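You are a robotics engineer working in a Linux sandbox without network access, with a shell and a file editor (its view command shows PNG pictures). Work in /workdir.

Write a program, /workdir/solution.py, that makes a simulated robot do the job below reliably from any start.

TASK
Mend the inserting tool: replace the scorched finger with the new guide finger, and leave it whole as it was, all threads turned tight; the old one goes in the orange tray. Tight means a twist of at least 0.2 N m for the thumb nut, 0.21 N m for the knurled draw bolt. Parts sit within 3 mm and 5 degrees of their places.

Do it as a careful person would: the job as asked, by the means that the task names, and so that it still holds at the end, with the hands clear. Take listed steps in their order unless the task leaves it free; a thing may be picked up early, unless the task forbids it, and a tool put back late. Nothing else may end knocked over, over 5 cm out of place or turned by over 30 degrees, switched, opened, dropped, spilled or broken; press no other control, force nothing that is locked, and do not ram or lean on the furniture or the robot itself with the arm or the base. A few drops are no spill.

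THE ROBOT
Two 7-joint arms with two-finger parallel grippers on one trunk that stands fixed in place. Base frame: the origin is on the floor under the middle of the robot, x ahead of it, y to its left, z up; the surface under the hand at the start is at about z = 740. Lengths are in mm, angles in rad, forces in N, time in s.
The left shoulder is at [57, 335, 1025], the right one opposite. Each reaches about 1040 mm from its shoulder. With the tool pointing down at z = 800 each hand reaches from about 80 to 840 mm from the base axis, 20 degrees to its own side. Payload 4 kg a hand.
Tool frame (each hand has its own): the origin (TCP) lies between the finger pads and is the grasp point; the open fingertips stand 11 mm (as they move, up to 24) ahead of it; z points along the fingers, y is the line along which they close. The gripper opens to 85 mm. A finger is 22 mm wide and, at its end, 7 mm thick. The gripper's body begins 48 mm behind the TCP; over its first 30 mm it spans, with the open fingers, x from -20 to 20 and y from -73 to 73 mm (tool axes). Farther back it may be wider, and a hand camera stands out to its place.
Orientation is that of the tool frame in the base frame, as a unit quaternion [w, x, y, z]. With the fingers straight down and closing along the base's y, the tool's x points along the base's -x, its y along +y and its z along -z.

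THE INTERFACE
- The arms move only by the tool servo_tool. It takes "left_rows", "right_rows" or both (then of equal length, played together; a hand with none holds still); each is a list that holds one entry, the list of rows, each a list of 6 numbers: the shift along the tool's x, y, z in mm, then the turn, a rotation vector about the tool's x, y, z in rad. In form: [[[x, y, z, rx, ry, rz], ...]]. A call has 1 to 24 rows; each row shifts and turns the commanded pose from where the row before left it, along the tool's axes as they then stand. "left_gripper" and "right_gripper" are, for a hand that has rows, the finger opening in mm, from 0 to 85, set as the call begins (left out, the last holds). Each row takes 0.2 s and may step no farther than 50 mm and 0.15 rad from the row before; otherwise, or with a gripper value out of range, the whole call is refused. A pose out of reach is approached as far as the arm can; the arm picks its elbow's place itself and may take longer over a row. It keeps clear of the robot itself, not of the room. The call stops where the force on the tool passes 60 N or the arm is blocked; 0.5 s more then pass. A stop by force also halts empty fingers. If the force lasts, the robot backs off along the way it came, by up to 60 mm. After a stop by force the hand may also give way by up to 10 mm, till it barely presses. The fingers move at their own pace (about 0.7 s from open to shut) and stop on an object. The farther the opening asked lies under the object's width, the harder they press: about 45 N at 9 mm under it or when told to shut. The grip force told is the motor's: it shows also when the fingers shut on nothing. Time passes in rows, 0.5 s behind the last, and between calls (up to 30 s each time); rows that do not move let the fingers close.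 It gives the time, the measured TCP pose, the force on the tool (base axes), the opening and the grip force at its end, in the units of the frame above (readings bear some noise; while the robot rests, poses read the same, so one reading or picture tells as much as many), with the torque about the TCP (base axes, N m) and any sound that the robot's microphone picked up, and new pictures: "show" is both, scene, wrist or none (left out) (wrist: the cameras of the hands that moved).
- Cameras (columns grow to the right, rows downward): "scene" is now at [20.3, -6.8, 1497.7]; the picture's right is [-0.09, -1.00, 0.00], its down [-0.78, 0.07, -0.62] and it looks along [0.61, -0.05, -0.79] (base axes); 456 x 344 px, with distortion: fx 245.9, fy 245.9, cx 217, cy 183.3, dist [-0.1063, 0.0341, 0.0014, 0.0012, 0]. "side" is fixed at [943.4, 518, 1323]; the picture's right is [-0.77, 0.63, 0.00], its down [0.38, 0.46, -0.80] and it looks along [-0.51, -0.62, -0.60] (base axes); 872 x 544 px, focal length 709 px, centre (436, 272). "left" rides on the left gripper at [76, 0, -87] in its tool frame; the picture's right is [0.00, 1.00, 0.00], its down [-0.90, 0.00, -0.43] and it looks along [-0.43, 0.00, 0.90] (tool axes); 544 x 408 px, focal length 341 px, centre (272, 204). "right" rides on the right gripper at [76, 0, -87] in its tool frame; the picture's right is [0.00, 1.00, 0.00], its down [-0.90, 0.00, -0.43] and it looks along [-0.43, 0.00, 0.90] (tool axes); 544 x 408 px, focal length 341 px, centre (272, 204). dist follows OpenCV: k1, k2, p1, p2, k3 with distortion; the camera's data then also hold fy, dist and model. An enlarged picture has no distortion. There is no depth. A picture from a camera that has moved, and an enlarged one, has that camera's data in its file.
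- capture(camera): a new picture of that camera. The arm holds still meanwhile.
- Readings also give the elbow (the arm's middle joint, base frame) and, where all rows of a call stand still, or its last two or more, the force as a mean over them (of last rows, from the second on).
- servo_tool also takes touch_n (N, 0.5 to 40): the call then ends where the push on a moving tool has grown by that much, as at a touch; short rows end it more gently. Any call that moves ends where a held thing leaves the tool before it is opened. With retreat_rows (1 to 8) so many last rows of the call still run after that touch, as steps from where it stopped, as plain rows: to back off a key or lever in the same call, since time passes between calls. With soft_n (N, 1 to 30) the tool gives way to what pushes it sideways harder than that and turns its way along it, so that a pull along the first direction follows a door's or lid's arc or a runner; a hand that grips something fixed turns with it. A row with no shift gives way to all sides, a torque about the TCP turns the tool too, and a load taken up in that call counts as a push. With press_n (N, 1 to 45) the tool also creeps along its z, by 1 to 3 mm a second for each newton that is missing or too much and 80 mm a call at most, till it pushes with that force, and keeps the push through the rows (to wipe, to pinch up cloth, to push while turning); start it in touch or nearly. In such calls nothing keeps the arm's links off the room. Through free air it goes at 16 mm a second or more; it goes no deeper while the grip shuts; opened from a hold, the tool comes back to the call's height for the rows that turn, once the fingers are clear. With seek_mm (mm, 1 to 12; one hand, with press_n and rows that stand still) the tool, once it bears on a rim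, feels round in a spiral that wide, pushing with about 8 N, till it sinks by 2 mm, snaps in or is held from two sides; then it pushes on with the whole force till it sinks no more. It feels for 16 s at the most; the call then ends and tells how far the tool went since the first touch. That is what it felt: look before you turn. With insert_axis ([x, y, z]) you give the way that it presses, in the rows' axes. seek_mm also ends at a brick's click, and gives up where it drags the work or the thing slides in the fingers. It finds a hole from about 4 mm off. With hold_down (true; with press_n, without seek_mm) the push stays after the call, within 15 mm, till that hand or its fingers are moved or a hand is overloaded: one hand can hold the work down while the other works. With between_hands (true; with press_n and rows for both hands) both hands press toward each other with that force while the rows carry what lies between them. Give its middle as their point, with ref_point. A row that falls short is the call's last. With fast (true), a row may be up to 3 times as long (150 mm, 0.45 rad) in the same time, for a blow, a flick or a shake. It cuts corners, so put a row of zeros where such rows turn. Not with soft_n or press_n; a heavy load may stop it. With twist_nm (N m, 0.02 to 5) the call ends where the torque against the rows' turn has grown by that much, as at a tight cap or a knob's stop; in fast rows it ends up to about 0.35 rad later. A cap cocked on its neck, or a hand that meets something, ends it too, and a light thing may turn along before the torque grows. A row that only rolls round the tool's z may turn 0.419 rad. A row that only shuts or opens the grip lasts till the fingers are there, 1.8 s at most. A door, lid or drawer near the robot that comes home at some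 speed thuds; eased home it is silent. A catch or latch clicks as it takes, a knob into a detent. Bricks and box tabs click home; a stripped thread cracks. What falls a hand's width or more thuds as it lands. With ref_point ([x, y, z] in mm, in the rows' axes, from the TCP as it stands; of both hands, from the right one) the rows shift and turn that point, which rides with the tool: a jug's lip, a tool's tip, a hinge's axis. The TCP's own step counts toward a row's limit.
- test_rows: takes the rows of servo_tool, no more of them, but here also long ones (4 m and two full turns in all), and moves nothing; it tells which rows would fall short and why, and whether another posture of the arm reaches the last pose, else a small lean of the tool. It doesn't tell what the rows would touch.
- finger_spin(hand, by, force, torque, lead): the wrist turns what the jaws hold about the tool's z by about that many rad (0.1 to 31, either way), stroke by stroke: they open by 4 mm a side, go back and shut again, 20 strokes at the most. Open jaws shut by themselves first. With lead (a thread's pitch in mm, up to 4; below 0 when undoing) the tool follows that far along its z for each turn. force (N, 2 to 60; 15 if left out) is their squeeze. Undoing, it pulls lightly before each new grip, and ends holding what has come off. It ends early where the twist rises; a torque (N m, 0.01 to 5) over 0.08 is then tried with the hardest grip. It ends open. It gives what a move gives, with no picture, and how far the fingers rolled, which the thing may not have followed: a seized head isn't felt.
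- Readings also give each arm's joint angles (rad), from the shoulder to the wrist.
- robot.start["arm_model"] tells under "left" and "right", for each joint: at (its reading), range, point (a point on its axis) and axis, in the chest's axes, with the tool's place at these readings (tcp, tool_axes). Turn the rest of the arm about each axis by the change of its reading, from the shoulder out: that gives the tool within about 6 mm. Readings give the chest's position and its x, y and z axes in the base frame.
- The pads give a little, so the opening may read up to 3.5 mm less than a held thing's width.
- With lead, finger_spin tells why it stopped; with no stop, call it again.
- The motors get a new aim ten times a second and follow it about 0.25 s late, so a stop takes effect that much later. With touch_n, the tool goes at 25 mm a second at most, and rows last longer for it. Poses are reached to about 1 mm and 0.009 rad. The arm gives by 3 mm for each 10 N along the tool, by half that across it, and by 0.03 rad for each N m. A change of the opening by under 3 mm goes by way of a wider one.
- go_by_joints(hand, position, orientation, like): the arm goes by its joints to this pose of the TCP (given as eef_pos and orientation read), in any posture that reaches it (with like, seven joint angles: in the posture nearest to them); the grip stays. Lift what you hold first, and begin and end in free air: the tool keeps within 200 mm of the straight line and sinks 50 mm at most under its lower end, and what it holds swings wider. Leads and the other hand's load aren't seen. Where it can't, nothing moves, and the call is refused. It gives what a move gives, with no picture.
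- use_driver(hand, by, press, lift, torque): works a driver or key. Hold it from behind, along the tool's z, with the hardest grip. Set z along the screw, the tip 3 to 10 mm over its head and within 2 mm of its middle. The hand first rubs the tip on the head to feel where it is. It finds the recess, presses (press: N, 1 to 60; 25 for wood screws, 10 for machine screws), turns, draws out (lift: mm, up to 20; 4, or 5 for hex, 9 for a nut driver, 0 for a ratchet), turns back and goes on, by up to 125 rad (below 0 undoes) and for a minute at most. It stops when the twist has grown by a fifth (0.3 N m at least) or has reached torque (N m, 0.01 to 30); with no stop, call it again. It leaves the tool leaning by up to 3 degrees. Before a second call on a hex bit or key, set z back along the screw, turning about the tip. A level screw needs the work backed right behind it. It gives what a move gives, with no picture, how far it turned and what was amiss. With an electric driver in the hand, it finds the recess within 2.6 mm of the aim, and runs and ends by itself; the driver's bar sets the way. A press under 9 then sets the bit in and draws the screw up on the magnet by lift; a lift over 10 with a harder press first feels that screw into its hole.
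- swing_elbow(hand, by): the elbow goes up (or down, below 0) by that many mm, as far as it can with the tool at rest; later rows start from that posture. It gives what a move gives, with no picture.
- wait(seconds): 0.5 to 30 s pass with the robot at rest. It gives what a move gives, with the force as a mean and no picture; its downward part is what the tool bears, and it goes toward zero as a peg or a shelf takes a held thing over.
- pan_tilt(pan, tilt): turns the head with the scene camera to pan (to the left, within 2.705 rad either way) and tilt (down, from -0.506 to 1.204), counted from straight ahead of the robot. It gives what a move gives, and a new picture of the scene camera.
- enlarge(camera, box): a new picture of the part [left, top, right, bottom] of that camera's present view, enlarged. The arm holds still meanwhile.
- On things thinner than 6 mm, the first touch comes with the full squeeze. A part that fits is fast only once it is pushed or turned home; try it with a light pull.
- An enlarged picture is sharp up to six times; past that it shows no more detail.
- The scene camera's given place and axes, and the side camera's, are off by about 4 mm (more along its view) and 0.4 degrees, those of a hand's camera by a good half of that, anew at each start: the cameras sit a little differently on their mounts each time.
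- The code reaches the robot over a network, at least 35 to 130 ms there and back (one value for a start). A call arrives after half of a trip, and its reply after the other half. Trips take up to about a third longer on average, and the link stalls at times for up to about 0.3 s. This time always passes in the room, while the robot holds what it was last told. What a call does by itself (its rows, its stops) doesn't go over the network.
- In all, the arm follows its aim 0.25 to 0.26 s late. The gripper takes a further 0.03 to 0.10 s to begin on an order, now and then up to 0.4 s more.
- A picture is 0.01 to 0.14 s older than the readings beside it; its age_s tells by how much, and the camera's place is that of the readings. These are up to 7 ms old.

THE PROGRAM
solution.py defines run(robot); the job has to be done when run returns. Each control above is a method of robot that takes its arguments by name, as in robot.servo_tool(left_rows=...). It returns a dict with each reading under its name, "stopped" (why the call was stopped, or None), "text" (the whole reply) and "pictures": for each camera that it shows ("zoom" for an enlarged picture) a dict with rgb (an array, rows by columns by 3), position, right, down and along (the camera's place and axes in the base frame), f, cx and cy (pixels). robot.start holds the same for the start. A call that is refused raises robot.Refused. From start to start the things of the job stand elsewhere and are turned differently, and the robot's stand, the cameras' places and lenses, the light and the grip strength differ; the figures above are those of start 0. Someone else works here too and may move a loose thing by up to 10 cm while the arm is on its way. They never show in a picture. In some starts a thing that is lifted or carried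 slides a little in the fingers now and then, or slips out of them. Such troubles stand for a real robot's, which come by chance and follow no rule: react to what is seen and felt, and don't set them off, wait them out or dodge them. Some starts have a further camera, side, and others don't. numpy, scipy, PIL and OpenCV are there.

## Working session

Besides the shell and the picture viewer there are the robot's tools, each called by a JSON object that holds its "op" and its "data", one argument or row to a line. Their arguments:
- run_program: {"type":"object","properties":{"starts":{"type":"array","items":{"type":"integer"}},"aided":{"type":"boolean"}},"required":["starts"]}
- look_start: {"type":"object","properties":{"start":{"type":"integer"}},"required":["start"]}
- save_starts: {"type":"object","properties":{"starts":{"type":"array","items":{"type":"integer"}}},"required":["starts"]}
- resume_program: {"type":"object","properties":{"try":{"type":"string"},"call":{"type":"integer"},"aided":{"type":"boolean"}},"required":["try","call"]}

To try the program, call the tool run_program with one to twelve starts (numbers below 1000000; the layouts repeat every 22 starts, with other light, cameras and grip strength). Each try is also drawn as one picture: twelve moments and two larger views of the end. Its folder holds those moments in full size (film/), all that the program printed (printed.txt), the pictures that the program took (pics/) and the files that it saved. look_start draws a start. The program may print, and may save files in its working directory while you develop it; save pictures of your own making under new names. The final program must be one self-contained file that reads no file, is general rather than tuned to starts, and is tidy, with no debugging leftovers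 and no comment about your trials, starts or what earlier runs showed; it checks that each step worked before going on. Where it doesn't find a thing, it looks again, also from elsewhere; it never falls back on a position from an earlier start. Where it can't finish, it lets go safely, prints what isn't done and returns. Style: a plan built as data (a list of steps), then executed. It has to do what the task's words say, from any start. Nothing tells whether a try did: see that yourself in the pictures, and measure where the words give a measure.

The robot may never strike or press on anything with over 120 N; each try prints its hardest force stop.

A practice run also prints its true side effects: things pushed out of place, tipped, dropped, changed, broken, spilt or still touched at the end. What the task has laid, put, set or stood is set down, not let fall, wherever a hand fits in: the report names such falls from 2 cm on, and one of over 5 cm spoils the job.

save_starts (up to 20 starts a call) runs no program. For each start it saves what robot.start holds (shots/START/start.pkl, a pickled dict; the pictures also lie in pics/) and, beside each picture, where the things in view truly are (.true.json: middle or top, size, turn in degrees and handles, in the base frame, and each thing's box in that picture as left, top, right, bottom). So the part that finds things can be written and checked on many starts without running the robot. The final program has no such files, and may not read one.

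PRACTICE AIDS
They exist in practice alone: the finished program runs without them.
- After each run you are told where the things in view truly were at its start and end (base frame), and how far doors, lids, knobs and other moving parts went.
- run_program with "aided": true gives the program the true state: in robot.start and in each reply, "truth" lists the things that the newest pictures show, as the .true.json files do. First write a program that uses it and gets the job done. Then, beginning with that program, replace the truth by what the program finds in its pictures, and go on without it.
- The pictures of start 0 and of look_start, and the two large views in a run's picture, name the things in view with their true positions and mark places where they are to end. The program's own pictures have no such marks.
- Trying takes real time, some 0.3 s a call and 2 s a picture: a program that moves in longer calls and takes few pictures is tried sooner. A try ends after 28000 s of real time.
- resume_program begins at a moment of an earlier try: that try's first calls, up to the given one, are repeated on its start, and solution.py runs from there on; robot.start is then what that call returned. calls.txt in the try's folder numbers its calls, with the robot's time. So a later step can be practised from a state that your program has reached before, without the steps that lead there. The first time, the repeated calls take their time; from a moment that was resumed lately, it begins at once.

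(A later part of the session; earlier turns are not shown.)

```bash
cd /workdir; cat src/d_arm.py src/e_bench.py src/g_plan.py
```

```text
# ---------------------------------------------------------------- one arm

class Arm:
    """Keeps track of an arm's commanded pose and moves it to poses in the base frame."""

    def __init__(self, robot, side):
        self.robot, self.side = robot, side
        model = robot.start["arm_model"][side]
        joints, axes = np.array(model["point"]), np.array(model["axis"])
        self.shoulder = np.array(robot.start["chest position"]) + at(joints[0], joints[1][2])
        self.upper, self.fore = norm(joints[3] - joints[1]), norm(joints[5] - joints[3])
        self.wrist = norm(np.array(model["tcp"]) - joints[5])
        self.roll_sign = np.sign(axes[6] @ np.array(model["tool_axes"][2]))
        self.outward = 1.0 if side == "left" else -1.0
        self.mount = self.table = None      # of the hand camera, once it is calibrated
        self.shift = np.zeros(3)            # makes this arm's readings agree with the other's
        self.held = self.hold = None        # the thing in the hand and the grip on it
        self.read(robot.start)
        self.resync()

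    def read(self, reply):
        def get(name):
            return reply[f"{self.side}_{name}"]

        w, x, y, z = get("orientation")
        self.p, self.R = np.array(get("eef_pos")) + self.shift, Rotation.from_quat([x, y, z, w]).as_matrix()
        self.force = np.array(reply.get(f"{self.side}_mean force", get("force")))
        self.twist = float(np.array(get("wrist_torque")) @ UP)
        self.opening, self.roll = get("opening"), self.roll_sign * get("joint angles")[6]
        self.stopped = reply.get("stopped") or ("out of reach" if "out of reach" in reply.get("text", "") else "")

    def resync(self):
        """Take the commanded pose from the measured one, less what the arm gives under load."""
        push = self.R.T @ self.force if norm(self.force) > 2 else np.zeros(3)
        self.aim_p, self.aim_R = self.p - self.R @ (push * [0.15, 0.15, 0.3]), self.R
        self.fixes = 1

    def posture(self, p, R):
        """Spare reach, wrist bend and wrist roll at a pose, with the elbow up and a little out."""
        reach = p - self.wrist * R[:, 2] - self.shoulder
        d = norm(reach)
        u = reach / d
        along = min((d * d + self.upper ** 2 - self.fore ** 2) / (2 * d), self.upper)
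        up = unit(UP - u * u[2])
        elbow = 0.94 * up + 0.34 * self.outward * np.cross(up, u)
        x, y, z = R.T @ unit(reach - along * u - np.sqrt(self.upper ** 2 - along ** 2) * elbow)
        return self.upper + self.fore - d, np.arccos(np.clip(z, -1, 1)), np.arctan2(-y, x)

    def strain(self, p, R):
        """How awkward a pose is: about 1 where it nears a limit of the arm, far more beyond."""
        spare, bend, roll = self.posture(p, R)
        across = -self.outward * bearing(p - self.wrist * R[:, 2] - self.shoulder)
        excess = np.array([(10 - spare) / 6, 3 - spare, (spare - 330) / 30, (across - 0.88) / 0.07, (bend - 1.9) / 0.1,
                           (0.4 - bend) / 0.12, (abs(roll - 0.25 * self.outward) - 2.3) / 0.2])
        return float(np.exp(np.minimum(excess, 30)).sum())

    def eased(self, p, R, spare=14):
        """R, leaned towards the shoulder as far as it takes to bring p within reach."""
        axis = np.cross(UP, unit(flat(self.shoulder - p)))
        for lean in np.arange(0, 1.2, 0.01):
            if self.posture(p, turn(axis * lean) @ R)[0] >= spare:
                return turn(axis * lean) @ R
        return R

    def rolled(self, p, R, roll):
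        """R, turned about its own z so that the wrist has this roll."""
        return R @ about_z(roll - self.posture(p, R)[2])

    def path(self, p0, R0, p, R, speed):
        """Poses, a row apart, up to (p, R), rolling the way that keeps the wrist in range."""
        lean = swing(R0[:, 2], R[:, 2])
        roll = turn_of((turn(lean) @ R0).T @ R)[2]

        def pose(t, roll):
            return p0 + t * (p - p0), turn(t * lean) @ R0 @ about_z(t * roll)

        def winding(roll):
            rolls = np.unwrap([self.posture(*pose(t, roll))[2] for t in np.linspace(0, 1, 13)])
            return abs(rolls[-1] + 2 * np.pi * round((self.roll - rolls[0]) / (2 * np.pi)))

        if abs(roll) > 0.3:
            roll = min((roll, roll - np.sign(roll) * 2 * np.pi), key=winding)
        n = int(np.ceil(max(norm(p - p0) / (0.2 * speed), np.hypot(norm(lean), roll) / 0.135, 1)))
        return [pose(i / n, roll) for i in range(1, n + 1)]

    def servo(self, poses, opening=None, **options):
        """Play poses; returns True if the call was stopped or fell short before their end."""
        if opening is not None:
            options[f"{self.side}_gripper"] = float(opening)
        for i in range(0, len(poses), 24):
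            part = [(self.aim_p, self.aim_R)] + poses[i:i + 24]
            rows = [[float(v) for v in (*R0.T @ (p - p0), *turn_of(R0.T @ R))]
                    for (p0, R0), (p, R) in zip(part, part[1:])]
            self.read(self.robot.servo_tool(**{f"{self.side}_rows": [rows]}, **options))
            self.aim_p, self.aim_R = part[-1]
            if self.stopped:
                self.resync()
            elif norm(self.force) < 2.5:
                self.fixes = min(self.fixes + 1, 5)
                self.aim_p = self.aim_p + (self.p - self.aim_p) / self.fixes
                self.aim_R = turn(turn_of(self.R @ self.aim_R.T) / self.fixes) @ self.aim_R
            self.follow_load()
            if self.stopped:
                return True
        return False

    def follow_load(self):
        if self.held:
            thing = self.held
            thing.p, thing.Q = self.hold.part(self.p, self.R)
            if "left the tool" in self.stopped or self.opening < max(self.hold.width - 6, 1):
                thing.place, self.held = "lost", None
                raise Slipped(f"the {thing.name} slipped out of the hand")

    def move(self, p, R=None, speed=200, opening=None, rest=0, **options):
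        R = self.aim_R if R is None else R
        return self.servo(self.path(self.aim_p, self.aim_R, p, R, speed) + [(p, R)] * rest, opening, **options)

    def go(self, p, R=None, **options):
        """A move through free air that has to arrive."""
        if self.move(p, R, **options) and norm(self.p - p) > 3:
            raise Trouble(f"the {self.side} hand did not get to {np.round(p)}: {self.stopped}")

    def unwind(self):
        """From high over the table, go by the joints to the arm's plainest posture."""
        self.read(self.robot.go_by_joints(hand=self.side, position=at(self.shoulder + [440, 0, 0], 1090).tolist(),
                                          orientation=[0, 1, 0, 0], like=[0, 0.5, -0.3, 1.3, 0.2, 1.4, 0]))
        self.resync()
        self.follow_load()

    def settle(self, p, R, within=0.6):
        """Trim what is left of the hand's error across the table."""
        for _ in range(2):
            error = flat(self.p - p)
            if np.abs(error).max() < within:
                break
            self.aim_p = at(p, self.aim_p[2]) + 0.75 * error
            self.go(p, R, rest=1)

    def rolling(self, angle, p):
        """Poses at p that turn the hand clockwise, as seen from the wrist."""
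        n = int(np.ceil(abs(angle) / 0.41))
        return [(p, self.aim_R @ about_z(angle * i / n)) for i in range(1, n + 1)]

    def roll_to(self, R, sense):
        """The roll, in this sense, that brings the hand round to R."""
        return sense * ((sense * turn_of(self.aim_R.T @ R)[2] + 0.5) % (2 * np.pi) - 0.5)

    def roll_by(self, angle, sink=0.0, **options):
        """Sink a little and then roll; returns how far the hand went."""
        p, R = self.aim_p - sink * UP, self.aim_R
        if self.servo([(p, R)] * bool(sink) + self.rolling(angle, p), **options):
            return -self.roll_to(R, -np.sign(angle))
        return angle

    def fingers(self, opening):
        self.servo([(self.aim_p, self.aim_R)], opening)

    def look(self):
        """A picture from the hand camera, with the fingers and what they hold marked as hidden."""
        view = View(self.robot.capture(camera=self.side)["pictures"][self.side], self.table)
        view.remount(np.zeros(6) if self.mount is None else self.mount, self.shift)
        boxes = hand_boxes(self.opening)[:8] + [0, 0, 0, 1, 1, 1, 0]
        boxes[:, 3:6] += 0.7 * boxes[:, 6:]
        view.hidden = view.mask([Piece(block(2 * dx, 2 * dy, z - dz, z + dz, x, y)).moved(self.p, self.R)
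                                 for x, y, z, dx, dy, dz, _ in boxes], margin=2)
        if self.held:
            view.hidden |= view.mask(self.held.pieces(), margin=12)
        return view

    def hold_on(self, thing, grip):
        """Note how the thing sits between the shut fingers, which have centred it."""
        offset, axes = thing.Q.T @ (self.p - thing.p), thing.Q.T @ self.aim_R
        self.hold = replace(grip, offset=offset - axes[:, 1] * (offset @ axes[:, 1]), axes=axes)
        self.held, thing.place = thing, "hand"


# ---------------------------------------------------------------- the bench

class Bench:
    """What is known of the table: the things on it and where it has been seen bare."""

    CELL = 10.0

    def __init__(self, centre):
        steps = np.arange(-600, 601, self.CELL)
        self.centre = centre
        self.cells = at(centre, TABLE) + np.array([[(x, y, 0) for y in steps] for x in steps])
        self.bare = np.zeros(self.cells.shape[:2], bool)
        self.heights = np.zeros(self.bare.shape)    # of what stands on the table and is no part of the job
        self.things = {}
        self.unknown = np.zeros((0, 3))

    def add(self, thing):
        self.things[thing.name] = thing

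    def others(self, thing=None):
        return [other for other in self.things.values() if other is not thing and other.place not in ("hand", "lost")]

    def pieces(self, without=None):
        return [piece for thing in self.others(without) for piece in thing.pieces()]

    def obstacles(self, without=None):
        return np.concatenate([self.unknown] + [piece.filling @ thing.Q.T + thing.p for thing in self.others(without)
                                                for piece in thing.kind.shape if piece.solid])

    def index(self, points):
        found = np.round((points[..., :2] - self.cells[0, 0, :2]) / self.CELL).astype(int)
        return tuple(np.moveaxis(np.clip(found, 0, len(self.cells) - 1), -1, 0))

    def covered(self, without=None):
        covered = np.zeros(self.bare.shape, np.uint8)
        for piece in self.pieces(without):
            cv2.fillConvexPoly(covered, cv2.convexHull(np.int32(self.index(piece.points)[::-1]).T.copy()), 1)
        return covered > 0

    def taken(self, view, without=None):
        """The pixels that the known things account for. What lies on a floor differs from it in colour."""
        pieces = [piece for piece in self.pieces(without) if piece.solid]
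        taken = view.mask([piece for piece in pieces if not piece.floor], margin=2)
        for floor in (piece for piece in pieces if piece.floor):
            taken |= view.plain(view.mask([floor]) > (taken | view.hidden))
        return taken

    def note(self, view):
        """Mark the cells that the view shows as bare."""
        pixels = view.pixel(self.cells)
        seen = view.shows(pixels, view.hidden | view.mask(self.pieces(), margin=3))
        self.bare |= seen & (view.sample(cv2.erode(view.likeness("table"), np.ones((3, 3))), pixels) > 0.5)
        self.raise_unknown()

    def give_up(self, spot, radius):
        """Do not count on the table round this spot any more."""
        self.bare &= np.linalg.norm(self.cells - at(spot, TABLE), axis=2) > radius

    def count_along(self, marked, aim, distances):
        """For each cell, how many marked cells lie at these distances on its way to a point."""
        way = at(aim, TABLE) - self.cells
        way /= np.maximum(np.linalg.norm(way, axis=2, keepdims=True), 1)
        return np.sum([marked[self.index(self.cells + way * d)] for d in distances], 0)

    def raise_unknown(self):
        """Whatever stands beyond bare table, such as the leaflet, is taken to rise steeply away from the tool."""
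        unknown = ~ndimage.binary_closing(self.bare | ndimage.binary_dilation(self.covered(), iterations=2))
        unknown &= self.count_along(self.bare, np.zeros(3), range(20, 420, 20)) > 2
        depth = unknown * self.count_along(unknown, self.centre, range(0, 140, 10))
        self.heights = ndimage.grey_dilation(20 * depth, 5)
        contours = []
        for height in range(50, 290, 20):
            above = self.heights[::2, ::2] > height
            contours.append(self.cells[::2, ::2][above & ~ndimage.binary_erosion(above)] + height * UP)
        self.unknown = np.concatenate(contours)

    def table_test(self):
        """A test whether a spot lies over the known part of the table."""
        table = ndimage.binary_closing(self.bare | self.covered(), iterations=4)
        table = ndimage.binary_dilation(table, iterations=2)
        return lambda spot: table[self.index(spot)]

    def spots(self, thing, Q):
        """Spots where the thing, turned by Q, has bare table all round; the less, the more a spot costs."""
        outline = np.round((thing.kind.points - thing.kind.middle) @ Q[1::-1].T / self.CELL).astype(np.int32)
        under = cv2.fillConvexPoly(np.zeros((21, 21), np.uint8), cv2.convexHull(outline + 10), 1)
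        room = self.CELL * cv2.erode(ndimage.distance_transform_edt(self.bare & ~self.covered(thing)), under)
        room[1::2] = room[:, 1::2] = 0
        from_high = self.CELL * ndimage.distance_transform_edt(self.heights < 110)
        costs = 1.5 * np.exp((28 - room) / 18) + 1.5 * np.exp((100 - from_high) / 25)
        return costs[room > 27], self.cells[room > 27]


# ---------------------------------------------------------------- the plan

PLAN = [
    ("find_tool",), ("survey",),
    ("unscrew", "draw bolt"), ("bring", "draw bolt", "table"),
    ("bring", "guide cap", "table"),
    ("bring", "stripper", "table"),
    ("unscrew", "first nut"), ("bring", "first nut", "table"),
    ("unscrew", "second nut"), ("bring", "second nut", "table"),
    ("bring", "clamp ring", "table"),
    ("find_scorched",), ("bring", "scorched finger", "tray"), ("check_lies", "scorched finger", "tray"),
    ("bring", "new finger", "tool"),
    ("bring", "clamp ring", "tool"),
    ("bring", "second nut", "tool"), ("screw_on", "second nut"),
    ("bring", "first nut", "tool"), ("screw_on", "first nut"), ("check_tight", "second nut"),
    ("bring", "stripper", "tool"),
    ("bring", "guide cap", "tool"),
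    ("bring", "draw bolt", "tool"), ("screw_on", "draw bolt"),
    ("inspect",), ("withdraw",),
]


def in_words(step):
    skill, *names = step
    return f"{skill.replace('_', ' ')} {' to '.join('the ' + name for name in names)}".strip()


def run(robot):
    worker = Worker(robot)
    for index, (skill, *names) in enumerate(PLAN):
        try:
            getattr(worker, skill)(*names)
        except Exception as trouble:
            print(f"Stopped: {trouble}.")
            print(f"Not done: {'; '.join(map(in_words, PLAN[index:]))}.")
            worker.stand_down()
            return
    print("The tool is mended.")
```

```bash
cd /workdir; sed -n 1,360p src/f_job.py
```

```text
# ---------------------------------------------------------------- the worker

@dataclass
class Goal:
    """A pose in which a part may be left."""
    cost: float
    place: str
    p: np.ndarray
    Q: np.ndarray


@dataclass
class Move:
    """A way to bring a part to a goal."""
    arm: Arm
    grip: Grip
    goal: Goal


SEATED = ("tool", "holder")
FEELING_ROUND = [r * heading(a + r) for r, count in ((0, 1), (1.6, 6), (3.2, 10)) for a in around(count)]


class Worker:
    """The skills that the plan is made of. One arm works at a time while the other waits aside."""

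    HOVER = 35          # the hand stops this far over a grip before it goes in
    STROKE = 4.6        # how far the wrist turns a thread in one go
    ENOUGH = 0.31       # a twist (N m) that is safely over what counts as tight
    TRIES = 9           # how often a part is picked up or offered to its place before giving up

    def __init__(self, robot):
        self.robot = robot
        self.arms = [Arm(robot, side) for side in ("left", "right")]
        self.arm = self.bench = self.body = None
        self.turns = {}

    # ------------------------------------------------------------ moving about

    def travel(self, p, R, opening=None):
        """Go to a pose; where a joint comes to its end on the way, begin again from a plain posture."""
        arm = self.arm
        if self.cross(p, R, opening):
            return
        if arm.stopped == "out of reach":
            high = at(arm.p + 0.25 * (arm.shoulder - arm.p), 1070)
            arm.move(at(arm.p, 950), arm.eased(at(arm.p, 950), arm.R))
            arm.move(high, arm.eased(high, arm.R))
            if arm.p[2] > 1040:
                arm.unwind()
                if self.cross(p, R, opening):
                    return
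        raise Trouble(f"the {arm.side} hand did not get to {np.round(p)}: {arm.stopped}")

    def cross(self, p, R, opening):
        """Go to a pose, no higher than it takes to clear everything on the way. Returns whether it arrived."""
        arm, points = self.arm, self.bench.obstacles() if self.bench else np.zeros((0, 3))
        boxes = np.r_[hand_boxes(arm.opening), hand_boxes(opening or arm.opening)]
        speed = 120 if arm.held else 220
        p0, R0 = arm.aim_p, arm.aim_R

        def gap(p, R):
            load = clearance(arm.held.kind.boxes, *arm.hold.part(p, R), points) if arm.held else 20
            return min(clearance(boxes, p, R, points), load)

        routes = []
        for z in np.arange(min(p0[2], p[2]), 1080, 15).tolist() or [0]:
            start, end = at(p0, max(p0[2], z)), at(p, max(p[2], z))
            across = arm.path(start, R0, end, R, speed)
            least = min(gap(*pose) for pose in [(start, R0)] + across[:-1])
            routes.append((min(least, 8) - 0.02 * z, start, end, across))
            if least >= 8:
                break
        _, start, end, across = max(routes, key=lambda route: route[0])
        if start[2] > p0[2] + 1:
            arm.go(start, arm.eased(start, R0, 6), speed=speed)
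        poses = across + (arm.path(end, R, p, R, speed) if end[2] > p[2] else [])
        poses = [(q, arm.eased(q, S, 6)) for q, S in poses[:-1]] + [(p, R)] * 2
        rows, last = [], (arm.aim_p, arm.aim_R)
        for pose in poses:
            rows, last = rows + arm.path(*last, *pose, 240), pose
        return not arm.servo(rows, opening) or norm(arm.p - p) < 3 and norm(turn_of(arm.R.T @ R)) < 0.03

    def park(self, arm):
        self.arm = arm
        self.travel(np.array([250, 560 * arm.outward, 1100]), hand_axes(0.87 * arm.outward), 85)
        self.arm = None

    def use(self, arm):
        if arm is not self.arm:
            if self.arm:
                self.park(self.arm)
            self.arm = arm
            arm.unwind()
        if arm.mount is None and self.body:
            self.calibrate([self.look_at(self.body.p, 330, wide=True)])

    # ------------------------------------------------------------ looking

    def look_at(self, target, distance, wide=False, roll=None):
        """A picture from the hand camera. For a wide one the hand leans so that it looks straight down."""
        arm, points = self.arm, self.bench.obstacles()
        boxes, options = hand_boxes(85) + [0, 0, 0, 0, 0, 0, 10], []
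        for yaw, farther in itertools.product(around(18), (0, 60, 130)):
            sight = np.array([76, 0, -87]) + (distance + farther) * unit([-0.33 if wide else -0.27, 0, 0.95])
            R = hand_axes(yaw, -0.33 * wide)
            for _ in range(3):
                R = arm.eased(target - R @ sight, R, 18)
            p = target - R @ sight
            wanted = abs(arm.posture(p, R)[2] - (arm.roll if roll is None else roll))
            lean = np.arccos(-R[2, 2]) * (not wide)
            options.append((arm.strain(p, R) + crowding(boxes, p, R, points) + 2 * lean + farther / 8
                            + wanted * (0.15 if roll is None else 3), p, R))
        self.travel(*min(options, key=lambda option: option[0])[1:], None if arm.held else 85)
        return arm.look()

    def calibrate(self, views):
        """Find the hand camera's true seat, and the tool's place, from views all round the tool."""
        arm, body = self.arm, self.body
        shape = tool_with([name for name, thing in self.bench.things.items()
                           if name in ASSEMBLY and thing.place == "tool"]).shape
        views = views + [self.look_at(body.p + 25 * UP, 255, roll=roll) for roll in (0, -2.1, 2.1)]

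        def pose_of(values):
            for view in views:
                view.remount(values[4:])
            return body.p + values[:3], about_z(values[3]) @ body.Q

        values, support = fit_edges(views, shape, pose_of, [5, 5, 2, 0.05, 2, 2, 2, 0.005, 0.005, 0.005],
                                    reaches=(10, 8, 6, 4, 2.5, 2, 2))
        if support < 0.55:
            raise Trouble("the tool does not look as it should")
        p, Q = pose_of(values)
        samples = [(view, view.pixel(np.r_[disc(100, 0), disc(115, 0)] + p)) for view in views]
        arm.table = np.median(np.concatenate([view.sample(view.rgb, spots[None])[0, view.shows(spots)]
                                              for view, spots in samples]), 0)
        if all(other.mount is None for other in self.arms):
            self.place_tool(p, Q)
        else:
            arm.shift = body.p - p
            arm.p, arm.aim_p = arm.p + arm.shift, arm.aim_p + arm.shift
        arm.mount = values[4:]
        for view in views:
            view.table, view.maps = arm.table, {}
            view.remount(arm.mount, arm.shift)
            self.bench.note(view)

    def confirm_tool(self, tool, p, Q):
        """Look with the nearer hand where the head has seen the tool. Returns whether it is there."""
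        self.bench = Bench(p)
        self.place_tool(p, Q)
        self.arm = min(self.arms, key=lambda arm: norm(flat(p - arm.shoulder)))
        self.arm.unwind()
        view = self.look_at(p, 380, wide=True)
        for score, p, Q in view.search(tool, tool.attitudes(), TABLE, view.hidden * 0)[:1]:
            support, p, Q = fit_pose([view], tool, p, Q, (5, 5, 2))
            if score * support > 0.25:
                self.place_tool(p, Q)
                self.bench.note(view)
                self.calibrate([view])
                return True
        self.park(self.arm)
        return False

    def place_tool(self, p, Q):
        self.body = Thing("tool's body", BODY, p, Q)
        self.bench.add(self.body)
        for name, (kind, offset, angle) in ASSEMBLY.items():
            seat = p + Q @ offset, Q @ about_z(angle)
            self.bench.add(Thing(name, kind, *seat, seat, "tool"))

    def sightings(self, view, kind):
        """Where a wide view seems to show a thing of this kind: how sure that is, and the pose."""
        on_table = self.bench.table_test()

        def likely(spot):
            return norm(spot - self.body.p) < 450 if kind in (TRAY, HOLDER) else on_table(spot)

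        attitudes = [Q for rest in kind.rests for Q in kind.attitudes(rest)]
        places = view.search(kind, attitudes, self.body.p[2], self.bench.taken(view), likely)
        found = best_first(sighting(view, kind, *place) for place in places[:4])
        return [one for one in found if one[0] > (0.22 if kind in (TRAY, HOLDER) else 0.14)]

    def look_closely(self, thing, roll=None):
        breadth, _, height = np.ptp(thing.kind.points, axis=0)
        return self.look_at(thing.middle, 190 + 0.7 * breadth + 0.3 * height, roll=roll)

    def locate(self, thing):
        """Look closely at a loose thing; where it is not as it was left, search round about."""
        if thing.place == "table":
            view = self.look_closely(thing)
            match = view.match_near(thing.kind, thing.p, thing.Q, self.bench.taken(view, thing))
            sureness, p, Q = sighting(view, thing.kind, *match)
            if sureness > 0.24:
                thing.p, thing.Q = p, Q
                return
            print(f"the {thing.name} is not as it was left; looking for it")
        thing.place, studied = "lost", []
        for i, view in enumerate(self.views_round(at(thing.middle, TABLE))):
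            guesses = [replace(thing, p=p, Q=Q, place="table") for _, p, Q in self.sightings(view, thing.kind)]
            fresh = [guess for guess in guesses if all(norm(guess.middle - seen) > 12 for _, seen, _, _ in studied)]
            for guess in [None] + fresh[:2]:
                studied = best_first(studied + ([self.study(guess)] if guess else []))
                if studied and studied[0][0] > max(0.44 - 0.04 * i, 0.26):
                    return self.note_found(thing, *studied[0][2:])
        raise Trouble(f"the {thing.name} is nowhere to be seen")

    def views_round(self, spot):
        """Wide views, first of the spot and then of the table farther and farther from it."""
        rings = [r * heading(a + bearing(-spot)) for r, count in ((130, 3), (280, 6)) for a in around(count)]
        searches = [(spot, 280, None), (spot, 380, 1.5), (spot, 280, -1.5), *((spot + v, 380, None) for v in rings)]
        for target, distance, roll in searches:
            if self.bench.table_test()(target) and norm(flat(target - self.arm.shoulder)) < 900:
                view = self.look_at(target, distance, wide=True, roll=roll)
                self.bench.note(view)
                yield view

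    def study(self, guess):
        """Look at a sighted thing from two sides: how sure it is there, where it was sighted, and its pose."""
        roll = np.copysign(1.2, self.arm.roll)
        views = [self.look_closely(guess, roll), self.look_closely(guess, -roll)]
        levels = [self.body.p[2]] + [piece.points[:, 2].max() for piece in self.bench.pieces() if piece.floor]
        sureness, p, Q = from_two_sides(views, list(map(self.bench.taken, views)), guess.kind, guess.middle, levels)
        return sureness, guess.middle, p, Q

    def note_found(self, thing, p, Q):
        kind, tray = thing.kind, self.bench.things["tray"]
        turned_over = kind.fold and not lying(Q) and Q[:, 0] @ thing.Q[:, 0] < 0
        thing.p, thing.Q, thing.place = p, Q @ about_z(np.pi * bool(turned_over)), "table"
        if thing is not tray and np.all(np.abs(tray.Q.T @ (thing.middle - tray.p)) < [60, 50, 22]):
            thing.place = "tray"
        elif np.linalg.norm((kind.points @ Q.T + p - self.body.p)[:, :2], axis=1).min() < 92:
            thing.place = "flange"

    # ------------------------------------------------------------ planning a move

    def choose(self, thing, place):
        """The easiest move to the place or, if there is none, to where the part can be gripped anew."""
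        stages = [lambda: self.holder_goals() if thing.kind is FINGER else []]
        stages += [lambda rest=rest: self.table_goals(thing, rest) for rest in thing.kind.rests]
        if place != "table":
            stages.insert(0, lambda: self.seat_goals(thing) if place == "tool" else self.tray_goals())
        for goals in stages:
            move = self.easiest(thing, sorted(goals(), key=lambda goal: goal.cost))
            if move:
                return move
        raise Trouble(f"neither hand can move the {thing.name}")

    def easiest(self, thing, goals):
        points, best, bound = self.bench.obstacles(thing), None, 40

        def effort(arm, grip, pose):
            hand, R = grip.hand(pose.p, pose.Q)
            if R[2, 2] > -0.3 or abs(R[2, 1]) > 0.45:
                return np.inf
            rise = max(thing.kind.rise * (pose.place in SEATED), self.HOVER)
            return arm.strain(hand, R) + 0.5 * arm.strain(hand + UP * rise, R) + 100 * R[2, 1] ** 2

        def tightness(grip, pose):
            return crowding(hand_boxes(grip.opening), *grip.hand(pose.p, pose.Q), points)

        if thing.place == "hand":
            picks = [(0, self.arm, self.arm.hold)]
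        else:
            picks = [(grip.cost + effort(arm, grip, thing) + 2.5 * (arm is not self.arm)
                      + 4 * sum(map(grip.resembles, thing.shunned)), arm, grip)
                     for arm in self.arms for grip in thing.kind.grips]
        for first, arm, grip in sorted(picks, key=lambda pick: pick[0]):
            if first < bound and thing.place != "hand":
                first += tightness(grip, thing)
            for goal in goals:
                if first + goal.cost > bound - 0.3 or goal.place == "tool" and not grip.exact:
                    break
                for spin in (-grip.yaw, np.pi - grip.yaw) if lying(goal.Q) else (0,):
                    spun = replace(goal, Q=goal.Q @ about_z(spin))
                    total = first + goal.cost + effort(arm, grip, spun)
                    total += tightness(grip, spun) if total < bound else 0
                    if total < bound:
                        best, bound = Move(arm, grip, spun), total
        return best

    def table_goals(self, thing, rest):
        """Places on the table that are near, roomy and well within the arm's reach."""
        kind, goals = thing.kind, []
        for Q in turned_round(about_z(bearing(thing.Q[:, 0])) @ rest, 12 if kind.fold or lying(rest) else 8):
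            costs, spots = self.bench.spots(thing, Q)
            reach = np.linalg.norm((spots - self.arm.shoulder)[:, :2], axis=1)
            costs += np.linalg.norm((spots - thing.p)[:, :2], axis=1) / 120 + 0.1 * norm(turn_of(Q @ thing.Q.T))
            costs += np.exp((reach - 720) / 12) + np.exp((330 - reach) / 30)
            goals += [Goal(costs[k], "table", kind.resting(at(spots[k], self.body.p[2]), Q), Q)
                      for k in np.argsort(costs)[:16]]
        return goals

    def seat_goals(self, thing):
        p, Q = thing.seat
        if thing.kind is NUT:
            Q = self.thread_pose(thing, 0)[1] @ hand_axes(0).T
        return [Goal(0 if a == 0 or thing.kind.thread else 2.5, "tool", p + UP * thing.kind.thread, Q @ about_z(a))
                for a in around(thing.kind.fold or 12)]

    def holder_goals(self):
        holder = self.bench.things["holder"]
        return [Goal(0, "holder", holder.p + 4 * UP, holder.Q @ about_z(a)) for a in around(2)]

    def tray_goals(self):
        """The finger's foot comes down to one side of the tray's floor, so that it lies down across the middle."""
        floor = self.bench.things["tray"].p + 7 * UP
        return [Goal(cost, "tray", floor - 39 * unit(flat(Q[:, 2])), Q)
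                for tilt, cost in ((70, 0), (62, 0.6), (52, 2), (40, 5), (85, 5)) for Q in turned_round(tipped(tilt), 16)]

    # ------------------------------------------------------------ handling parts

    def pick(self, thing, place):
        """Take a part with the hand and the grip that suit where it is to go."""
        self.use(self.choose(thing, place).arm)
        if thing.place == "holder":
            self.locate(self.bench.things["holder"])
            goal = min(self.holder_goals(), key=lambda goal: norm(goal.Q - thing.Q))
            thing.p, thing.Q = goal.p, goal.Q
        elif thing.place == "table":
            self.locate(thing)
        move = self.choose(thing, place)
        self.use(move.arm)
        self.take(thing, move.grip)

    def take(self, thing, grip):
        """Grip a part and lift it free."""
        arm, place = self.arm, thing.place
        p, R = grip.hand(thing.p, thing.Q)
        self.travel(p + UP * self.HOVER, R, grip.opening)
        arm.settle(p + UP * self.HOVER, R)
        if not self.descend(p, R) or not self.closes_on(grip, p, R):
            self.give_way(thing, grip)
        arm.hold_on(thing, replace(grip, exact=grip.exact and place != "tool"))
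        for limit in (8, 14):
            if not arm.move(p + UP * (thing.kind.rise if place in SEATED else 15), R, speed=25, touch_n=limit):
                return
        self.lower(p, R, 3)
        self.let_go(place)
        thing.shunned += (grip,)
        if thing.kind.thread and place == "tool":
            self.unscrew(thing.name)
        raise Missed(f"the {thing.name} did not come free")

    def descend(self, p, R):
        """Go down round a part with open fingers. Returns whether nothing was in the way."""
        return not self.arm.move(p, R, speed=25, touch_n=5) or self.arm.aim_p[2] < p[2] + 3

    def closes_on(self, grip, p, R, squeeze=0.0, within=0.6):
        self.arm.settle(p, R, within)
        self.arm.fingers(squeeze)
        return -4.5 < self.arm.opening - grip.width < 3.5

    def give_way(self, thing, grip):
        """After a miss: a part in its seat gets a second try, any other is looked for."""
        self.arm.fingers(grip.opening)
        self.back_off()
        if thing.place not in SEATED or thing.shunned:
            thing.place = "lost"
        thing.shunned += (grip,)
```

```bash
cd /workdir; sed -n 361,700p src/f_job.py; cat src/dev.py sc.py
```

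```text
        raise Missed(f"the fingers did not find the {thing.name}")

    def back_off(self):
        p = self.arm.aim_p + UP * self.HOVER
        self.arm.go(p, self.arm.eased(p, self.arm.aim_R, 6), speed=70)

    def let_go(self, place):
        arm = self.arm
        arm.held.place, arm.held = place, None
        arm.fingers(arm.hold.opening)
        self.back_off()

    def lower(self, p, R, limit, beyond=7):
        """Go down to just below p, gently at the end. Returns how far over p the hand was stopped."""
        arm = self.arm
        if not (arm.aim_p[2] > p[2] + 9 and arm.move(p + 6 * UP, R, speed=22, touch_n=limit)):
            arm.move(p - beyond * UP, R, speed=10, touch_n=limit)
        return arm.aim_p[2] - p[2]

    def warmth(self, view, patch, without=None):
        """The share of a patch on which the view shows warm colours, known things apart."""
        area = view.mask([Piece(patch)]) > (view.hidden | view.mask(self.bench.pieces(without), margin=8))
        return view.likeness("warm")[area].mean() if area.any() else float(without is not None)

    def put_down(self, goal):
        """Set the held part down on the table or in the tray, after a last look at the spot."""
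        arm, thing, hold, tray = self.arm, self.arm.held, self.arm.hold, self.bench.things["tray"]
        hand, R = hold.hand(goal.p, goal.Q)
        under = (goal.p + thing.kind.points @ goal.Q.T) * [1, 1, 0] + self.body.p[2] * UP
        self.travel(hand + self.HOVER * UP, R)
        view = arm.look()
        if goal.place == "tray":
            as_expected = self.warmth(view, tray.p + disc(45, 4), tray) > 0.85
        else:
            as_expected = self.warmth(view, np.concatenate([under + shift for shift in disc(20, 0)])) < 0.08
        if as_expected:
            if -14 < self.lower(hand, R, 3, beyond=15) < (self.HOVER if thing.shunned else 9):
                thing.p, thing.Q = at(thing.p, goal.p[2]), goal.Q
                return self.let_go(goal.place)
            thing.shunned += (hold,)
            self.back_off()
        print(f"the place for the {thing.name} is not as it was; choosing anew")
        if goal.place == "table":
            self.bench.give_up(under.mean(0), 60)

    def insert(self, goal):
        """Lower the held part into its seat, feeling round where it catches."""
        arm, thing, hold = self.arm, self.arm.held, self.arm.hold
        hand, R = hold.hand(goal.p, goal.Q)
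        if thing.kind is NUT:
            R = arm.rolled(hand, R, -self.STROKE / 2)
        above, centre, lowest = hand + UP * thing.kind.rise, hand, np.inf
        self.travel(above + 12 * UP, arm.eased(above + 12 * UP, R, 6))
        for i, shift in enumerate(FEELING_ROUND):
            if i:
                arm.move(arm.aim_p + 3 * UP, R, speed=20)
                arm.move(at(centre + shift, arm.aim_p[2]), R, speed=20, touch_n=8)
            elif not arm.move(above, R, speed=25, rest=1, touch_n=5):
                arm.settle(above, R)
            height = self.lower(centre + shift, R, 7 if i else 4)
            if height < lowest - 3:
                centre, lowest = at(arm.aim_p, hand[2]), height
            if height < -6:
                break
            if height < thing.kind.leeway and (thing.kind is not NUT or self.starts_thread()):
                if height > 1 and not thing.kind.thread:
                    self.press_home()
                thing.p, thing.Q = goal.p, goal.Q
                return self.let_go(goal.place)
        print(f"the {thing.name} does not go in; gripping it anew")
        thing.shunned += (hold,)
        arm.hold = replace(hold, exact=False)
        arm.move(at(arm.aim_p, max(above[2], arm.aim_p[2])), R, speed=25, touch_n=12)

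    def press_home(self):
        """Push the held part down while it circles a little."""
        p, R = self.arm.aim_p, self.arm.aim_R
        self.arm.servo([(p + 0.9 * heading(a), R) for a in around(12, 4 * np.pi)] + [(p, R)] * 2, press_n=10)
        self.arm.resync()

    def deliver(self, thing, place):
        if place == "tray":
            self.locate(self.bench.things["tray"])
        goal = self.choose(thing, place).goal
        if goal.place in SEATED:
            self.insert(goal)
        else:
            self.put_down(goal)

    def recover(self, thing):
        """After a slip: a part that fell right over a seat is felt for there, any other is looked for."""
        arm = self.arm
        arm.fingers(arm.hold.opening)
        self.back_off()
        seats = [Goal(0, "tool", thing.seat[0] + UP * thing.kind.thread, thing.seat[1])]
        for seat in seats + self.holder_goals() * (thing.kind is FINGER):
            if norm(flat(thing.p - seat.p)) < 5 and not lying(thing.Q):
                thing.p, thing.Q, thing.place = seat.p, seat.Q, seat.place

    # ------------------------------------------------------------ threads

    def thread_pose(self, thing, roll):
        """The hand's pose for turning a nut or the bolt; it keeps one height all along the thread."""
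        arm, grip = self.arm, thing.kind.grips[0]
        pinch = thing.seat[0] + UP * (thing.kind.points[:, 2].max() - 4)
        ahead = pad_reach(grip.width) - (3 if thing.kind is NUT else 7)
        R = arm.eased(pinch + UP * ahead, hand_axes(bearing(pinch - arm.shoulder)), 11)
        p = pinch - R[:, 2] * ahead
        return p, arm.rolled(p, R, roll)

    def regrip(self, thing, sense, squeeze=0.0):
        """Take hold of a nut or the bolt with the wrist wound back for a stroke; sense 1 screws on, -1 off."""
        arm, grip = self.arm, thing.kind.grips[0]
        p, R = self.thread_pose(thing, -sense * self.STROKE / 2)
        if norm(arm.p - p) > 8:
            self.travel(p + UP * self.HOVER, arm.eased(p + UP * self.HOVER, R, 8), grip.opening)
            arrived = self.descend(p, R)
        else:
            arm.fingers(grip.opening)
            arm.servo(arm.rolling(arm.roll_to(R, -sense), arm.aim_p) + [(p, R)] * 2)
            arrived = True
        if not arrived or not self.closes_on(grip, p, R, squeeze, 0.9):
            self.give_way(thing, grip)

    def follows_pull(self):
        """Whether the gripped part rises with a light pull."""
        arm = self.arm
        p, before = arm.aim_p, arm.p[2]
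        arm.move(p + 5 * UP, speed=12, touch_n=6)
        return arm.p[2] > before + 2.5 and arm.force[2] > -4

    def starts_thread(self):
        """Give the held nut its first turn, so that it is fast before it is let go."""
        arm = self.arm
        turned = arm.roll_by(self.STROKE, sink=1.2, twist_nm=0.12)
        if not arm.stopped and not self.follows_pull():
            return True
        arm.roll_by(-turned)
        return False

    def end_turning(self, thing):
        self.arm.fingers(thing.kind.grips[0].opening)
        self.back_off()

    def tighten(self, thing):
        """Turn on in small steps, with the hardest grip. Returns False if the thread still runs freely."""
        arm, twists = self.arm, []
        for _ in range(3):
            self.regrip(thing, 1)
            for _ in range(22):
                arm.roll_by(0.07)
                twists.append(arm.twist)
                if sorted(twists)[-2:][0] >= self.ENOUGH:
                    return True
                if len(twists) >= 12 and max(twists) < 0.11:
                    return False
        if np.mean(sorted(twists)[-6:]) < 0.26:
            raise Trouble(f"the {thing.name} takes no more than {max(twists):.2f} N m")
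        return True

    def run_down(self, thing):
        """Screw a part on until it is tight. Returns False if its thread does not take it all the way down."""
        arm, needed = self.arm, self.turns[thing.name]
        turned = self.STROKE if thing.kind is NUT else 0.0
        while turned < needed + 25:
            self.regrip(thing, 1, thing.kind.grips[0].width - 4.5)
            before, turned = turned, turned + arm.roll_by(self.STROKE, sink=0.9, twist_nm=0.12)
            if (arm.stopped or turned > needed + self.STROKE) and self.tighten(thing):
                return turned > needed - 2.5 * self.STROKE
            if before < 2 * self.STROKE - 1 <= turned and self.follows_pull():
                self.lower(arm.aim_p - 5 * UP, arm.aim_R, 3)
                return False
        return False

    # ------------------------------------------------------------ the steps of the plan

    def find_tool(self):
        for arm in self.arms:
            self.park(arm)
        tool = tool_with(ASSEMBLY)
        for pan in (None, 0.0, 0.8, -0.8, 1.5, -1.5):
            reply = self.robot.capture(camera="scene") if pan is None else self.robot.pan_tilt(pan=pan, tilt=0.9)
            view = View(reply["pictures"]["scene"])
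            for score, p, Q in view.search(tool, tool.attitudes()[::2], TABLE, view.hidden)[:2]:
                if score > 0.3 and self.confirm_tool(tool, p, Q):
                    return
        raise Trouble("the tool is nowhere to be seen")

    def survey(self):
        """Map the table on both sides of the tool and find the tray and the spare finger's holder."""
        bench, body = self.bench, self.body
        wanted = {"tray": TRAY, "holder": HOLDER}
        for i, angle in enumerate(np.radians((0, 180, 45, -45, 135, -135, 90, -90))):
            view = self.look_at(body.p + (230 if i < 2 else 320) * body.Q @ heading(angle), 400, wide=True)
            for name, kind in wanted.items():
                found = name not in bench.things and self.sightings(view, kind)
                if found:
                    bench.add(Thing(name, kind, *found[0][1:]))
            bench.note(view)
            if i and wanted.keys() <= bench.things.keys():
                holder = bench.things["holder"]
                if holder.Q[:, 0] @ (holder.p - body.p) < 0:
                    holder.Q = holder.Q @ about_z(np.pi)
                return bench.add(Thing("new finger", FINGER, holder.p + 4 * UP, holder.Q, place="holder"))
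        raise Trouble("the " + " and the ".join(wanted.keys() - bench.things.keys()) + " cannot be seen")

    def unscrew(self, name):
        """Undo a thread. A nut stays in the hand; the bolt is left loose, to be drawn out with another grip."""
        thing, turned = self.bench.things[name], 0.0
        self.use(min(self.arms, key=lambda arm: norm(flat(thing.p - arm.shoulder)) + 60 * (arm is not self.arm)))
        arm, known = self.arm, self.turns.get(name, 0.0)
        while turned < 75 and thing.place == "tool":
            try:
                self.regrip(thing, -1)
            except Missed as miss:
                print(miss)
                continue
            turned -= arm.roll_by(-self.STROKE, sink=-0.3)
            before, self.turns[name] = arm.p, known or turned
            if turned > 2 * self.STROKE - 1 and self.follows_pull():
                thing.p = thing.seat[0] + UP * thing.kind.thread
                if thing.kind is NUT:
                    thing.p = thing.p + arm.p - before
                    return arm.hold_on(thing, NUT.grips[0])
                arm.move(before + 0.5 * UP, speed=10, touch_n=3)
                return self.end_turning(thing)
        if thing.place == "tool" or not turned:
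            raise Trouble(f"the {name} does not come off its thread")

    def bring(self, name, place):
        """Move a part to the table, the tray or its seat in the tool, finding it again whenever it gets away."""
        thing = self.bench.things[name]
        thing.shunned = ()
        for _ in range(self.TRIES):
            try:
                if thing.place == "lost":
                    self.locate(thing)
                if thing.place == place != "tool":
                    return
                if thing.place != "hand":
                    self.pick(thing, place)
                self.deliver(thing, place)
                if thing.place == place:
                    return
            except Missed as miss:
                print(f"{miss}; trying again")
            except Slipped as slip:
                print(f"{slip}; trying again")
                self.recover(thing)
        raise Trouble(f"the {name} could not be brought to the {place}")

    def find_scorched(self):
        """Tell the scorched finger from the sound ones by its colour."""
        fingers = [self.bench.things[name] for name in SLOTS]
        rust, area = np.zeros(len(fingers)), np.ones(len(fingers))
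        for i, roll in enumerate((0, 1.8, -1.8, 0.9, -0.9)):
            view = self.look_at(self.body.p + 60 * UP, 200, roll=roll)
            labels = np.zeros_like(view.hidden)
            for k in sorted(range(len(fingers)), key=lambda k: -norm(fingers[k].middle - view.origin)):
                blade = Piece(block(4, 6, 35, 70)).moved(fingers[k].p, fingers[k].Q)
                labels[view.mask([blade]) > view.hidden] = k + 1
            rust += [view.likeness("rust")[labels == k + 1].sum() for k in range(len(fingers))]
            area += [(labels == k + 1).sum() for k in range(len(fingers))]
            second, first = np.sort(rust / area)[-2:]
            if i and first > 0.25 and first > 2 * second:
                old = fingers[int(np.argmax(rust / area))]
                self.bench.things["scorched finger"] = self.bench.things.pop(old.name)
                self.bench.things["new finger"].seat = old.seat
                old.name, old.kind = "scorched finger", SCORCHED
                return
        raise Trouble("no finger looks scorched")

    def screw_on(self, name):
        thing = self.bench.things[name]
        for _ in range(3):
            try:
                tight = self.run_down(thing)
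                self.end_turning(thing)
                if tight:
                    thing.p = thing.seat[0]
                    return
            except Missed as miss:
                print(miss)
            print(f"the {name} does not run down its thread; setting it on anew")
            self.bring(name, "tool")
        raise Trouble(f"the {name} does not run down its thread")

    def check_tight(self, name):
        """Tightening one nut can ease the other."""
        thing = self.bench.things[name]
        if not self.tighten(thing):
            self.run_down(thing)
        self.end_turning(thing)

    def check_lies(self, name, place):
        """See that a part lies where it was let go; if it lies elsewhere, bring it again."""
        thing = self.bench.things[name]
        for _ in range(3):
            thing.place = "lost"
            try:
                self.locate(thing)
            except Trouble as doubt:
                return print(f"{doubt}; it was let go in the {place}")
            if thing.place == place:
                return
            self.bring(name, place)
        raise Trouble(f"the {name} does not stay in the {place}")

    def inspect(self):
        roll = np.copysign(1.2, self.arm.roll)
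        views = [self.look_at(self.body.p + 25 * UP, 255, roll=side) for side in (roll, -roll)]
        support, _, _ = fit_pose(views, tool_with(ASSEMBLY), self.body.p, self.body.Q, (1, 1, 1), (1e-3, 1e-3, 0.01))
        if support < 0.5:
            raise Trouble("the tool does not look whole")

    def withdraw(self):
        if self.arm:
            self.park(self.arm)

    def stand_down(self):
        """Leave off safely: set down what the hand holds, open it and take it away."""
        def unload():
            if self.arm.held:
                self.bring(self.arm.held.name, "table")

        def open_up():
            if self.arm.held:
                self.arm.move(at(self.arm.aim_p, TABLE), speed=20, touch_n=3)
            self.arm.held = None
            self.arm.fingers(min(self.arm.opening + 12, 85))
            self.back_off()

        for step in (unload, open_up, self.withdraw) if self.arm else ():
            try:
                step()
            except Exception as trouble:
                print(f"While leaving off: {trouble}.")




import time, pickle, json, traceback, sys, builtins
np.set_printoptions(precision=1,suppress=True,linewidth=200)
MODEL=pickle.loads(MODELBYTES)
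STATE=STATEBYTES
STOP=STOPSTEP
LOG=open('log.txt','w',buffering=1)
def log(*a): builtins.print(*a,file=LOG)
def print(*a): builtins.print(*a,flush=True);log('!!',*a)
class Logged:
    def __init__(s,robot):
        s._r=robot;s.start=dict(robot.start);s.Refused=robot.Refused;s.n=0;s.seen={};s.loads=[];s.truth=s.start.get('truth');s.t=0;s.aided='truth' in s.start
        s.start.setdefault('arm_model',MODEL)
    def __getattr__(s,name):
        f=getattr(s._r,name)
        def g(**k):
            try:r=f(**k)
            except s.Refused as e:
                log('  REFUSED',name,e,k);raise
            s.n+=1;s.t=r.get('time_s',s.t)
            if r.get('truth'):
                s.truth=r['truth']
                for t in s.truth:
                    if 'centre' in t and ('leaflet' in t['name'] or 'tray' in t['name']):
                        o=s.seen.setdefault(t['name'],t['centre'])
                        if 2<norm(np.array(o)-t['centre'])<200:print('MOVED',t['name'],o,t['centre'],'by call',s.n);s.seen[t['name']]=t['centre']
            if name in('enlarge','capture','test_rows','pan_tilt'):
                log(f'  #{s.n} {name}',k.get('camera'),k.get('box'));return r
            h=k.get('hand') or ('left' if 'left_rows' in k else 'right')
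            w,x,y,z=r[h+'_orientation'];R=Rotation.from_quat([x,y,z,w]).as_matrix()
            extra=[l[:110] for l in r['text'].split('\n') if l and not l.startswith(('left_','right_','chest','head','time_s','left joints','right joints'))]
            o={a:(len(b[0]) if a.endswith('rows') else (round(b,2) if isinstance(b,float) else b)) for a,b in k.items() if a!='hand'}
            o=' '.join(f"{a.replace('left_','').replace('right_','')[:5]}={b}" for a,b in o.items())
            log(f"  #{s.n} [{r['time_s']}] {h[0]} {o}:",np.array(r[h+'_eef_pos']),'lean',np.degrees(R[:2,2]),'y%.0f'%np.degrees(np.arctan2(R[1,0],R[0,0])),'F',np.array(r.get(h+'_mean force',r[h+'_force'])),'T',r[h+'_wrist_torque'][2],'op',r[h+'_opening'],round(r[h+'_grasp_force']),'j7 %.1f'%r[h+'_joint angles'][6],'el',np.round(10*np.array(r[h+'_joint angles'][:3])).astype(int),np.round(r[h+'_elbow']).astype(int),*extra)
            return r
        return g
def true_of(lg,thing):
    if thing is None:return ''
    key={'first nut':'nut','second nut':'nut','new finger':'guide finger','tray':'tray','holder':'zzz'}.get(thing.name,thing.name)
    c=[t for t in lg.truth or [] if 'centre' in t and key in t['name']]
    if not c:return ''
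    t=min(c,key=lambda t:norm(np.array(t['centre'])-thing.middle))
    return f"TRUE-belief {np.array(t['centre'])-thing.middle} at {t['centre']} yaw {t['yaw']} (belief {np.degrees(bearing(thing.Q[:,0])):.0f}) tilt {t['tilt']} (belief {tilt_of(thing.Q)})"
def dump(w):
    return dict(arms=[(a.mount,a.table,a.shift) for a in w.arms],arm=w.arms.index(w.arm) if w.arm else None,turns=w.turns,
      bench=w.bench and (w.bench.cells[60,60],np.packbits(w.bench.bare),[(t.name,[k for k,v in globals().items() if v is t.kind][0],t.p,t.Q,t.seat,t.place) for t in w.bench.things.values()]))
def restore(w,d):
    for a,(m,t,s) in zip(w.arms,d['arms']):a.mount,a.table,a.shift=m,t,s;a.p=a.p+s;a.resync()
    w.arm=None if d['arm'] is None else w.arms[d['arm']];w.turns=d['turns']
    c,bare,things=d['bench'];w.bench=Bench(c);w.bench.bare=np.unpackbits(bare)[:121*121].reshape(121,121)>0
    for n,k,p,Q,seat,place in things:w.bench.add(Thing(n,globals()[k],p,Q,seat,place))
    w.body=w.bench.things["tool's body"];w.bench.raise_unknown()
def instrument(w,lg):
    def wrap(name,before=None,after=None):
        f=getattr(w,name)
        def g(*a,**k):
            if before:before(*a,**k)
            t=time.time();r=f(*a,**k)
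            if after:after(r,time.time()-t,*a,**k)
            return r
        setattr(w,name,g)
    def refresh(*a):
        if lg.aided:
            try:lg.capture(camera='side')
            except lg.Refused:pass
    def chose(m,dt,thing,place):
        g=m.goal;hp,R=m.grip.hand(g.p,g.Q);sp,S=m.grip.hand(thing.p,thing.Q)
        log(f'> choose {thing.name} {thing.place}->{g.place} {m.arm.side} exact {m.grip.exact} gripyaw {np.degrees(m.grip.yaw):.0f} tilt {np.degrees(np.arccos(np.clip(-m.grip.axes[2,2],-1,1))):.0f} off {m.grip.offset} to {g.p} yaw {np.degrees(bearing(g.Q[:,0])):.0f} tilt {np.degrees(np.arccos(np.clip(g.Q[2,2],-1,1))):.0f} posture',np.array(m.arm.posture(sp,S)),np.array(m.arm.posture(hp,R)),f'{dt:.1f}s','gaps %.1f %.1f'%tuple(clearance(hand_boxes(m.grip.opening),a,b,w.bench.obstacles(thing)) for a,b in((sp,S),(hp,R))))
    wrap('choose',after=chose)
    wrap('take',before=lambda th,g:(refresh(),log('> take',th.name,th.place,true_of(lg,th))),after=lambda r,dt,th,g:log('> taken',th.name,true_of(lg,th)))
    wrap('lower',before=lambda *a,**k:log('> lower',true_of(lg,w.arm.held)),after=lambda r,dt,*a,**k:log(f'> height {r:.1f}'))
    def lg_go(r,dt,place):log('> released',last[0].name,true_of(lg,last[0]))
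    last=[None]
    wrap('let_go',before=lambda place:last.__setitem__(0,w.arm.held),after=lg_go)
    wrap('locate',after=lambda r,dt,th:log('> located',th.name,th.place,th.p,true_of(lg,th),f'{dt:.0f}s'))
    wrap('study',before=lambda th:log('> study',th.name,th.middle,'tilt',tilt_of(th.Q)))
    wrap('calibrate',after=lambda r,dt,v:log('> calibrated',w.arm.side,w.body.p,np.degrees(bearing(w.body.Q[:,0])).round(2),w.arm.mount[:3],np.degrees(w.arm.mount[3:]),w.arm.shift))
    wrap('recover',before=lambda th:(refresh(),log('> recover',th.name,th.place,true_of(lg,th))))
    G=globals()
    def spy(name):
        f=G[name]
        def g(*a):
            r=f(*a);log(f'> {name} {r[0]:.2f}',r[1],'tilt',tilt_of(r[2]),f'(match {a[2]:.2f})' if name=='sighting' else '');return r
        G[name]=g
    spy('sighting');spy('from_two_sides')
    def inspect(f=w.inspect,fp=fit_pose):
        spy('fit_pose');f();G['fit_pose']=fp
    w.inspect=inspect
    for a in w.arms:
        def look(a=a,f=a.look):
            if a.held:lg.loads.append((lg.n+1,a.held.name,kind_name(a.held.kind),a.side,a.p,a.R,a.opening,a.held.p,a.held.Q,a.mount,a.table,a.shift));pickle.dump(lg.loads,open('loads.pkl','wb'))
            v=f()
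            if a.held:log('> load',a.held.name,true_of(lg,a.held))
            return v
        a.look=look
    if 'scenario' in G:scenario(w,lg,wrap)
def tilt_of(Q):return round(np.degrees(np.arccos(np.clip(Q[2,2],-1,1))))
def kind_name(kind):return [k for k,v in globals().items() if v is kind][0]
def run(robot):
    lg=Logged(robot);w=Worker(lg);first=0
    if STATE:
        first,lg.n,d=pickle.loads(STATE);restore(w,d)
    instrument(w,lg);states={};times=[]
    for index,(skill,*names) in list(enumerate(PLAN))[first:STOP]:
        log(f'=== {index} {skill} {names} call {lg.n} t={lg.t}');t0=lg.t
        states[index]=(index,lg.n,dump(w));pickle.dump(states,open('states.pkl','wb'))
        try:getattr(w,skill)(*names)
        except Exception as e:
            log(traceback.format_exc());print(f'FAILED step {index} {skill} {names} call {lg.n}: {type(e).__name__} {e}');w.stand_down();break
    else:
        states[index+1]=(index+1,lg.n,dump(w));pickle.dump(states,open('states.pkl','wb'));print('done',lg.t,lg.n,{k:round(v) for k,v in w.turns.items()})


import os
EVENTS={  # start: (name, goal of the step, share of the way at which it is let go)
 66:[('draw bolt','table',.4),('first nut','table',.15),('scorched finger','tray',.4),('guide cap','tool',.7)],
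 67:[('guide cap','table',.45),('second nut','table',.5),('new finger','tool',.4),('draw bolt','tool',.6)],
 68:[('stripper','table',.4),('first nut','table',.3),('clamp ring','table',.25),('new finger','tool',.75),('stripper','tool',.6)],
 69:[('guide cap','table',.25),('stripper','table',.7),('scorched finger','tray',.2),('second nut','tool',.8),('first nut','tool',.6)],
 70:[('draw bolt','table',.2),('second nut','table',.25),('clamp ring','tool',.75),('stripper','tool',.85)],
 71:[('first nut','table',.6),('scorched finger','tray',.8),('new finger','tool',.15),('guide cap','tool',.9),('draw bolt','tool',.85)]}
def scenario(w,lg,wrap):
    m=[x for x in (os.getcwd(),) if 'start' in x]
    todo=list(EVENTS.get(int(m[0].split('start')[-1].split('/')[0]),[])) if m else [];now={}
    wrap('bring',before=lambda name,place:now.update(step=(name,place)))
    for a in w.arms:
        def servo(poses,opening=None,a=a,f=a.servo,**k):
            ev=[e for e in todo if e[:2]==now.get('step')]
            if ev and a.held and not k:
                d=np.array([norm(flat(p-a.aim_p)) for p,R in poses])
                if d[-1]>60:
                    todo.remove(ev[0]);i=max(int(np.argmax(d>=ev[0][2]*d[-1])),1);f(poses[:i]);print('TEST drop',a.held.name,'at',a.held.middle)
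                    h,a.held=a.held,None;f(poses[i:i+1],min(a.opening+9,85));f([(a.aim_p,a.aim_R)],0);a.held=h;a.follow_load()
            return f(poses,opening,**k)
        a.servo=servo
```

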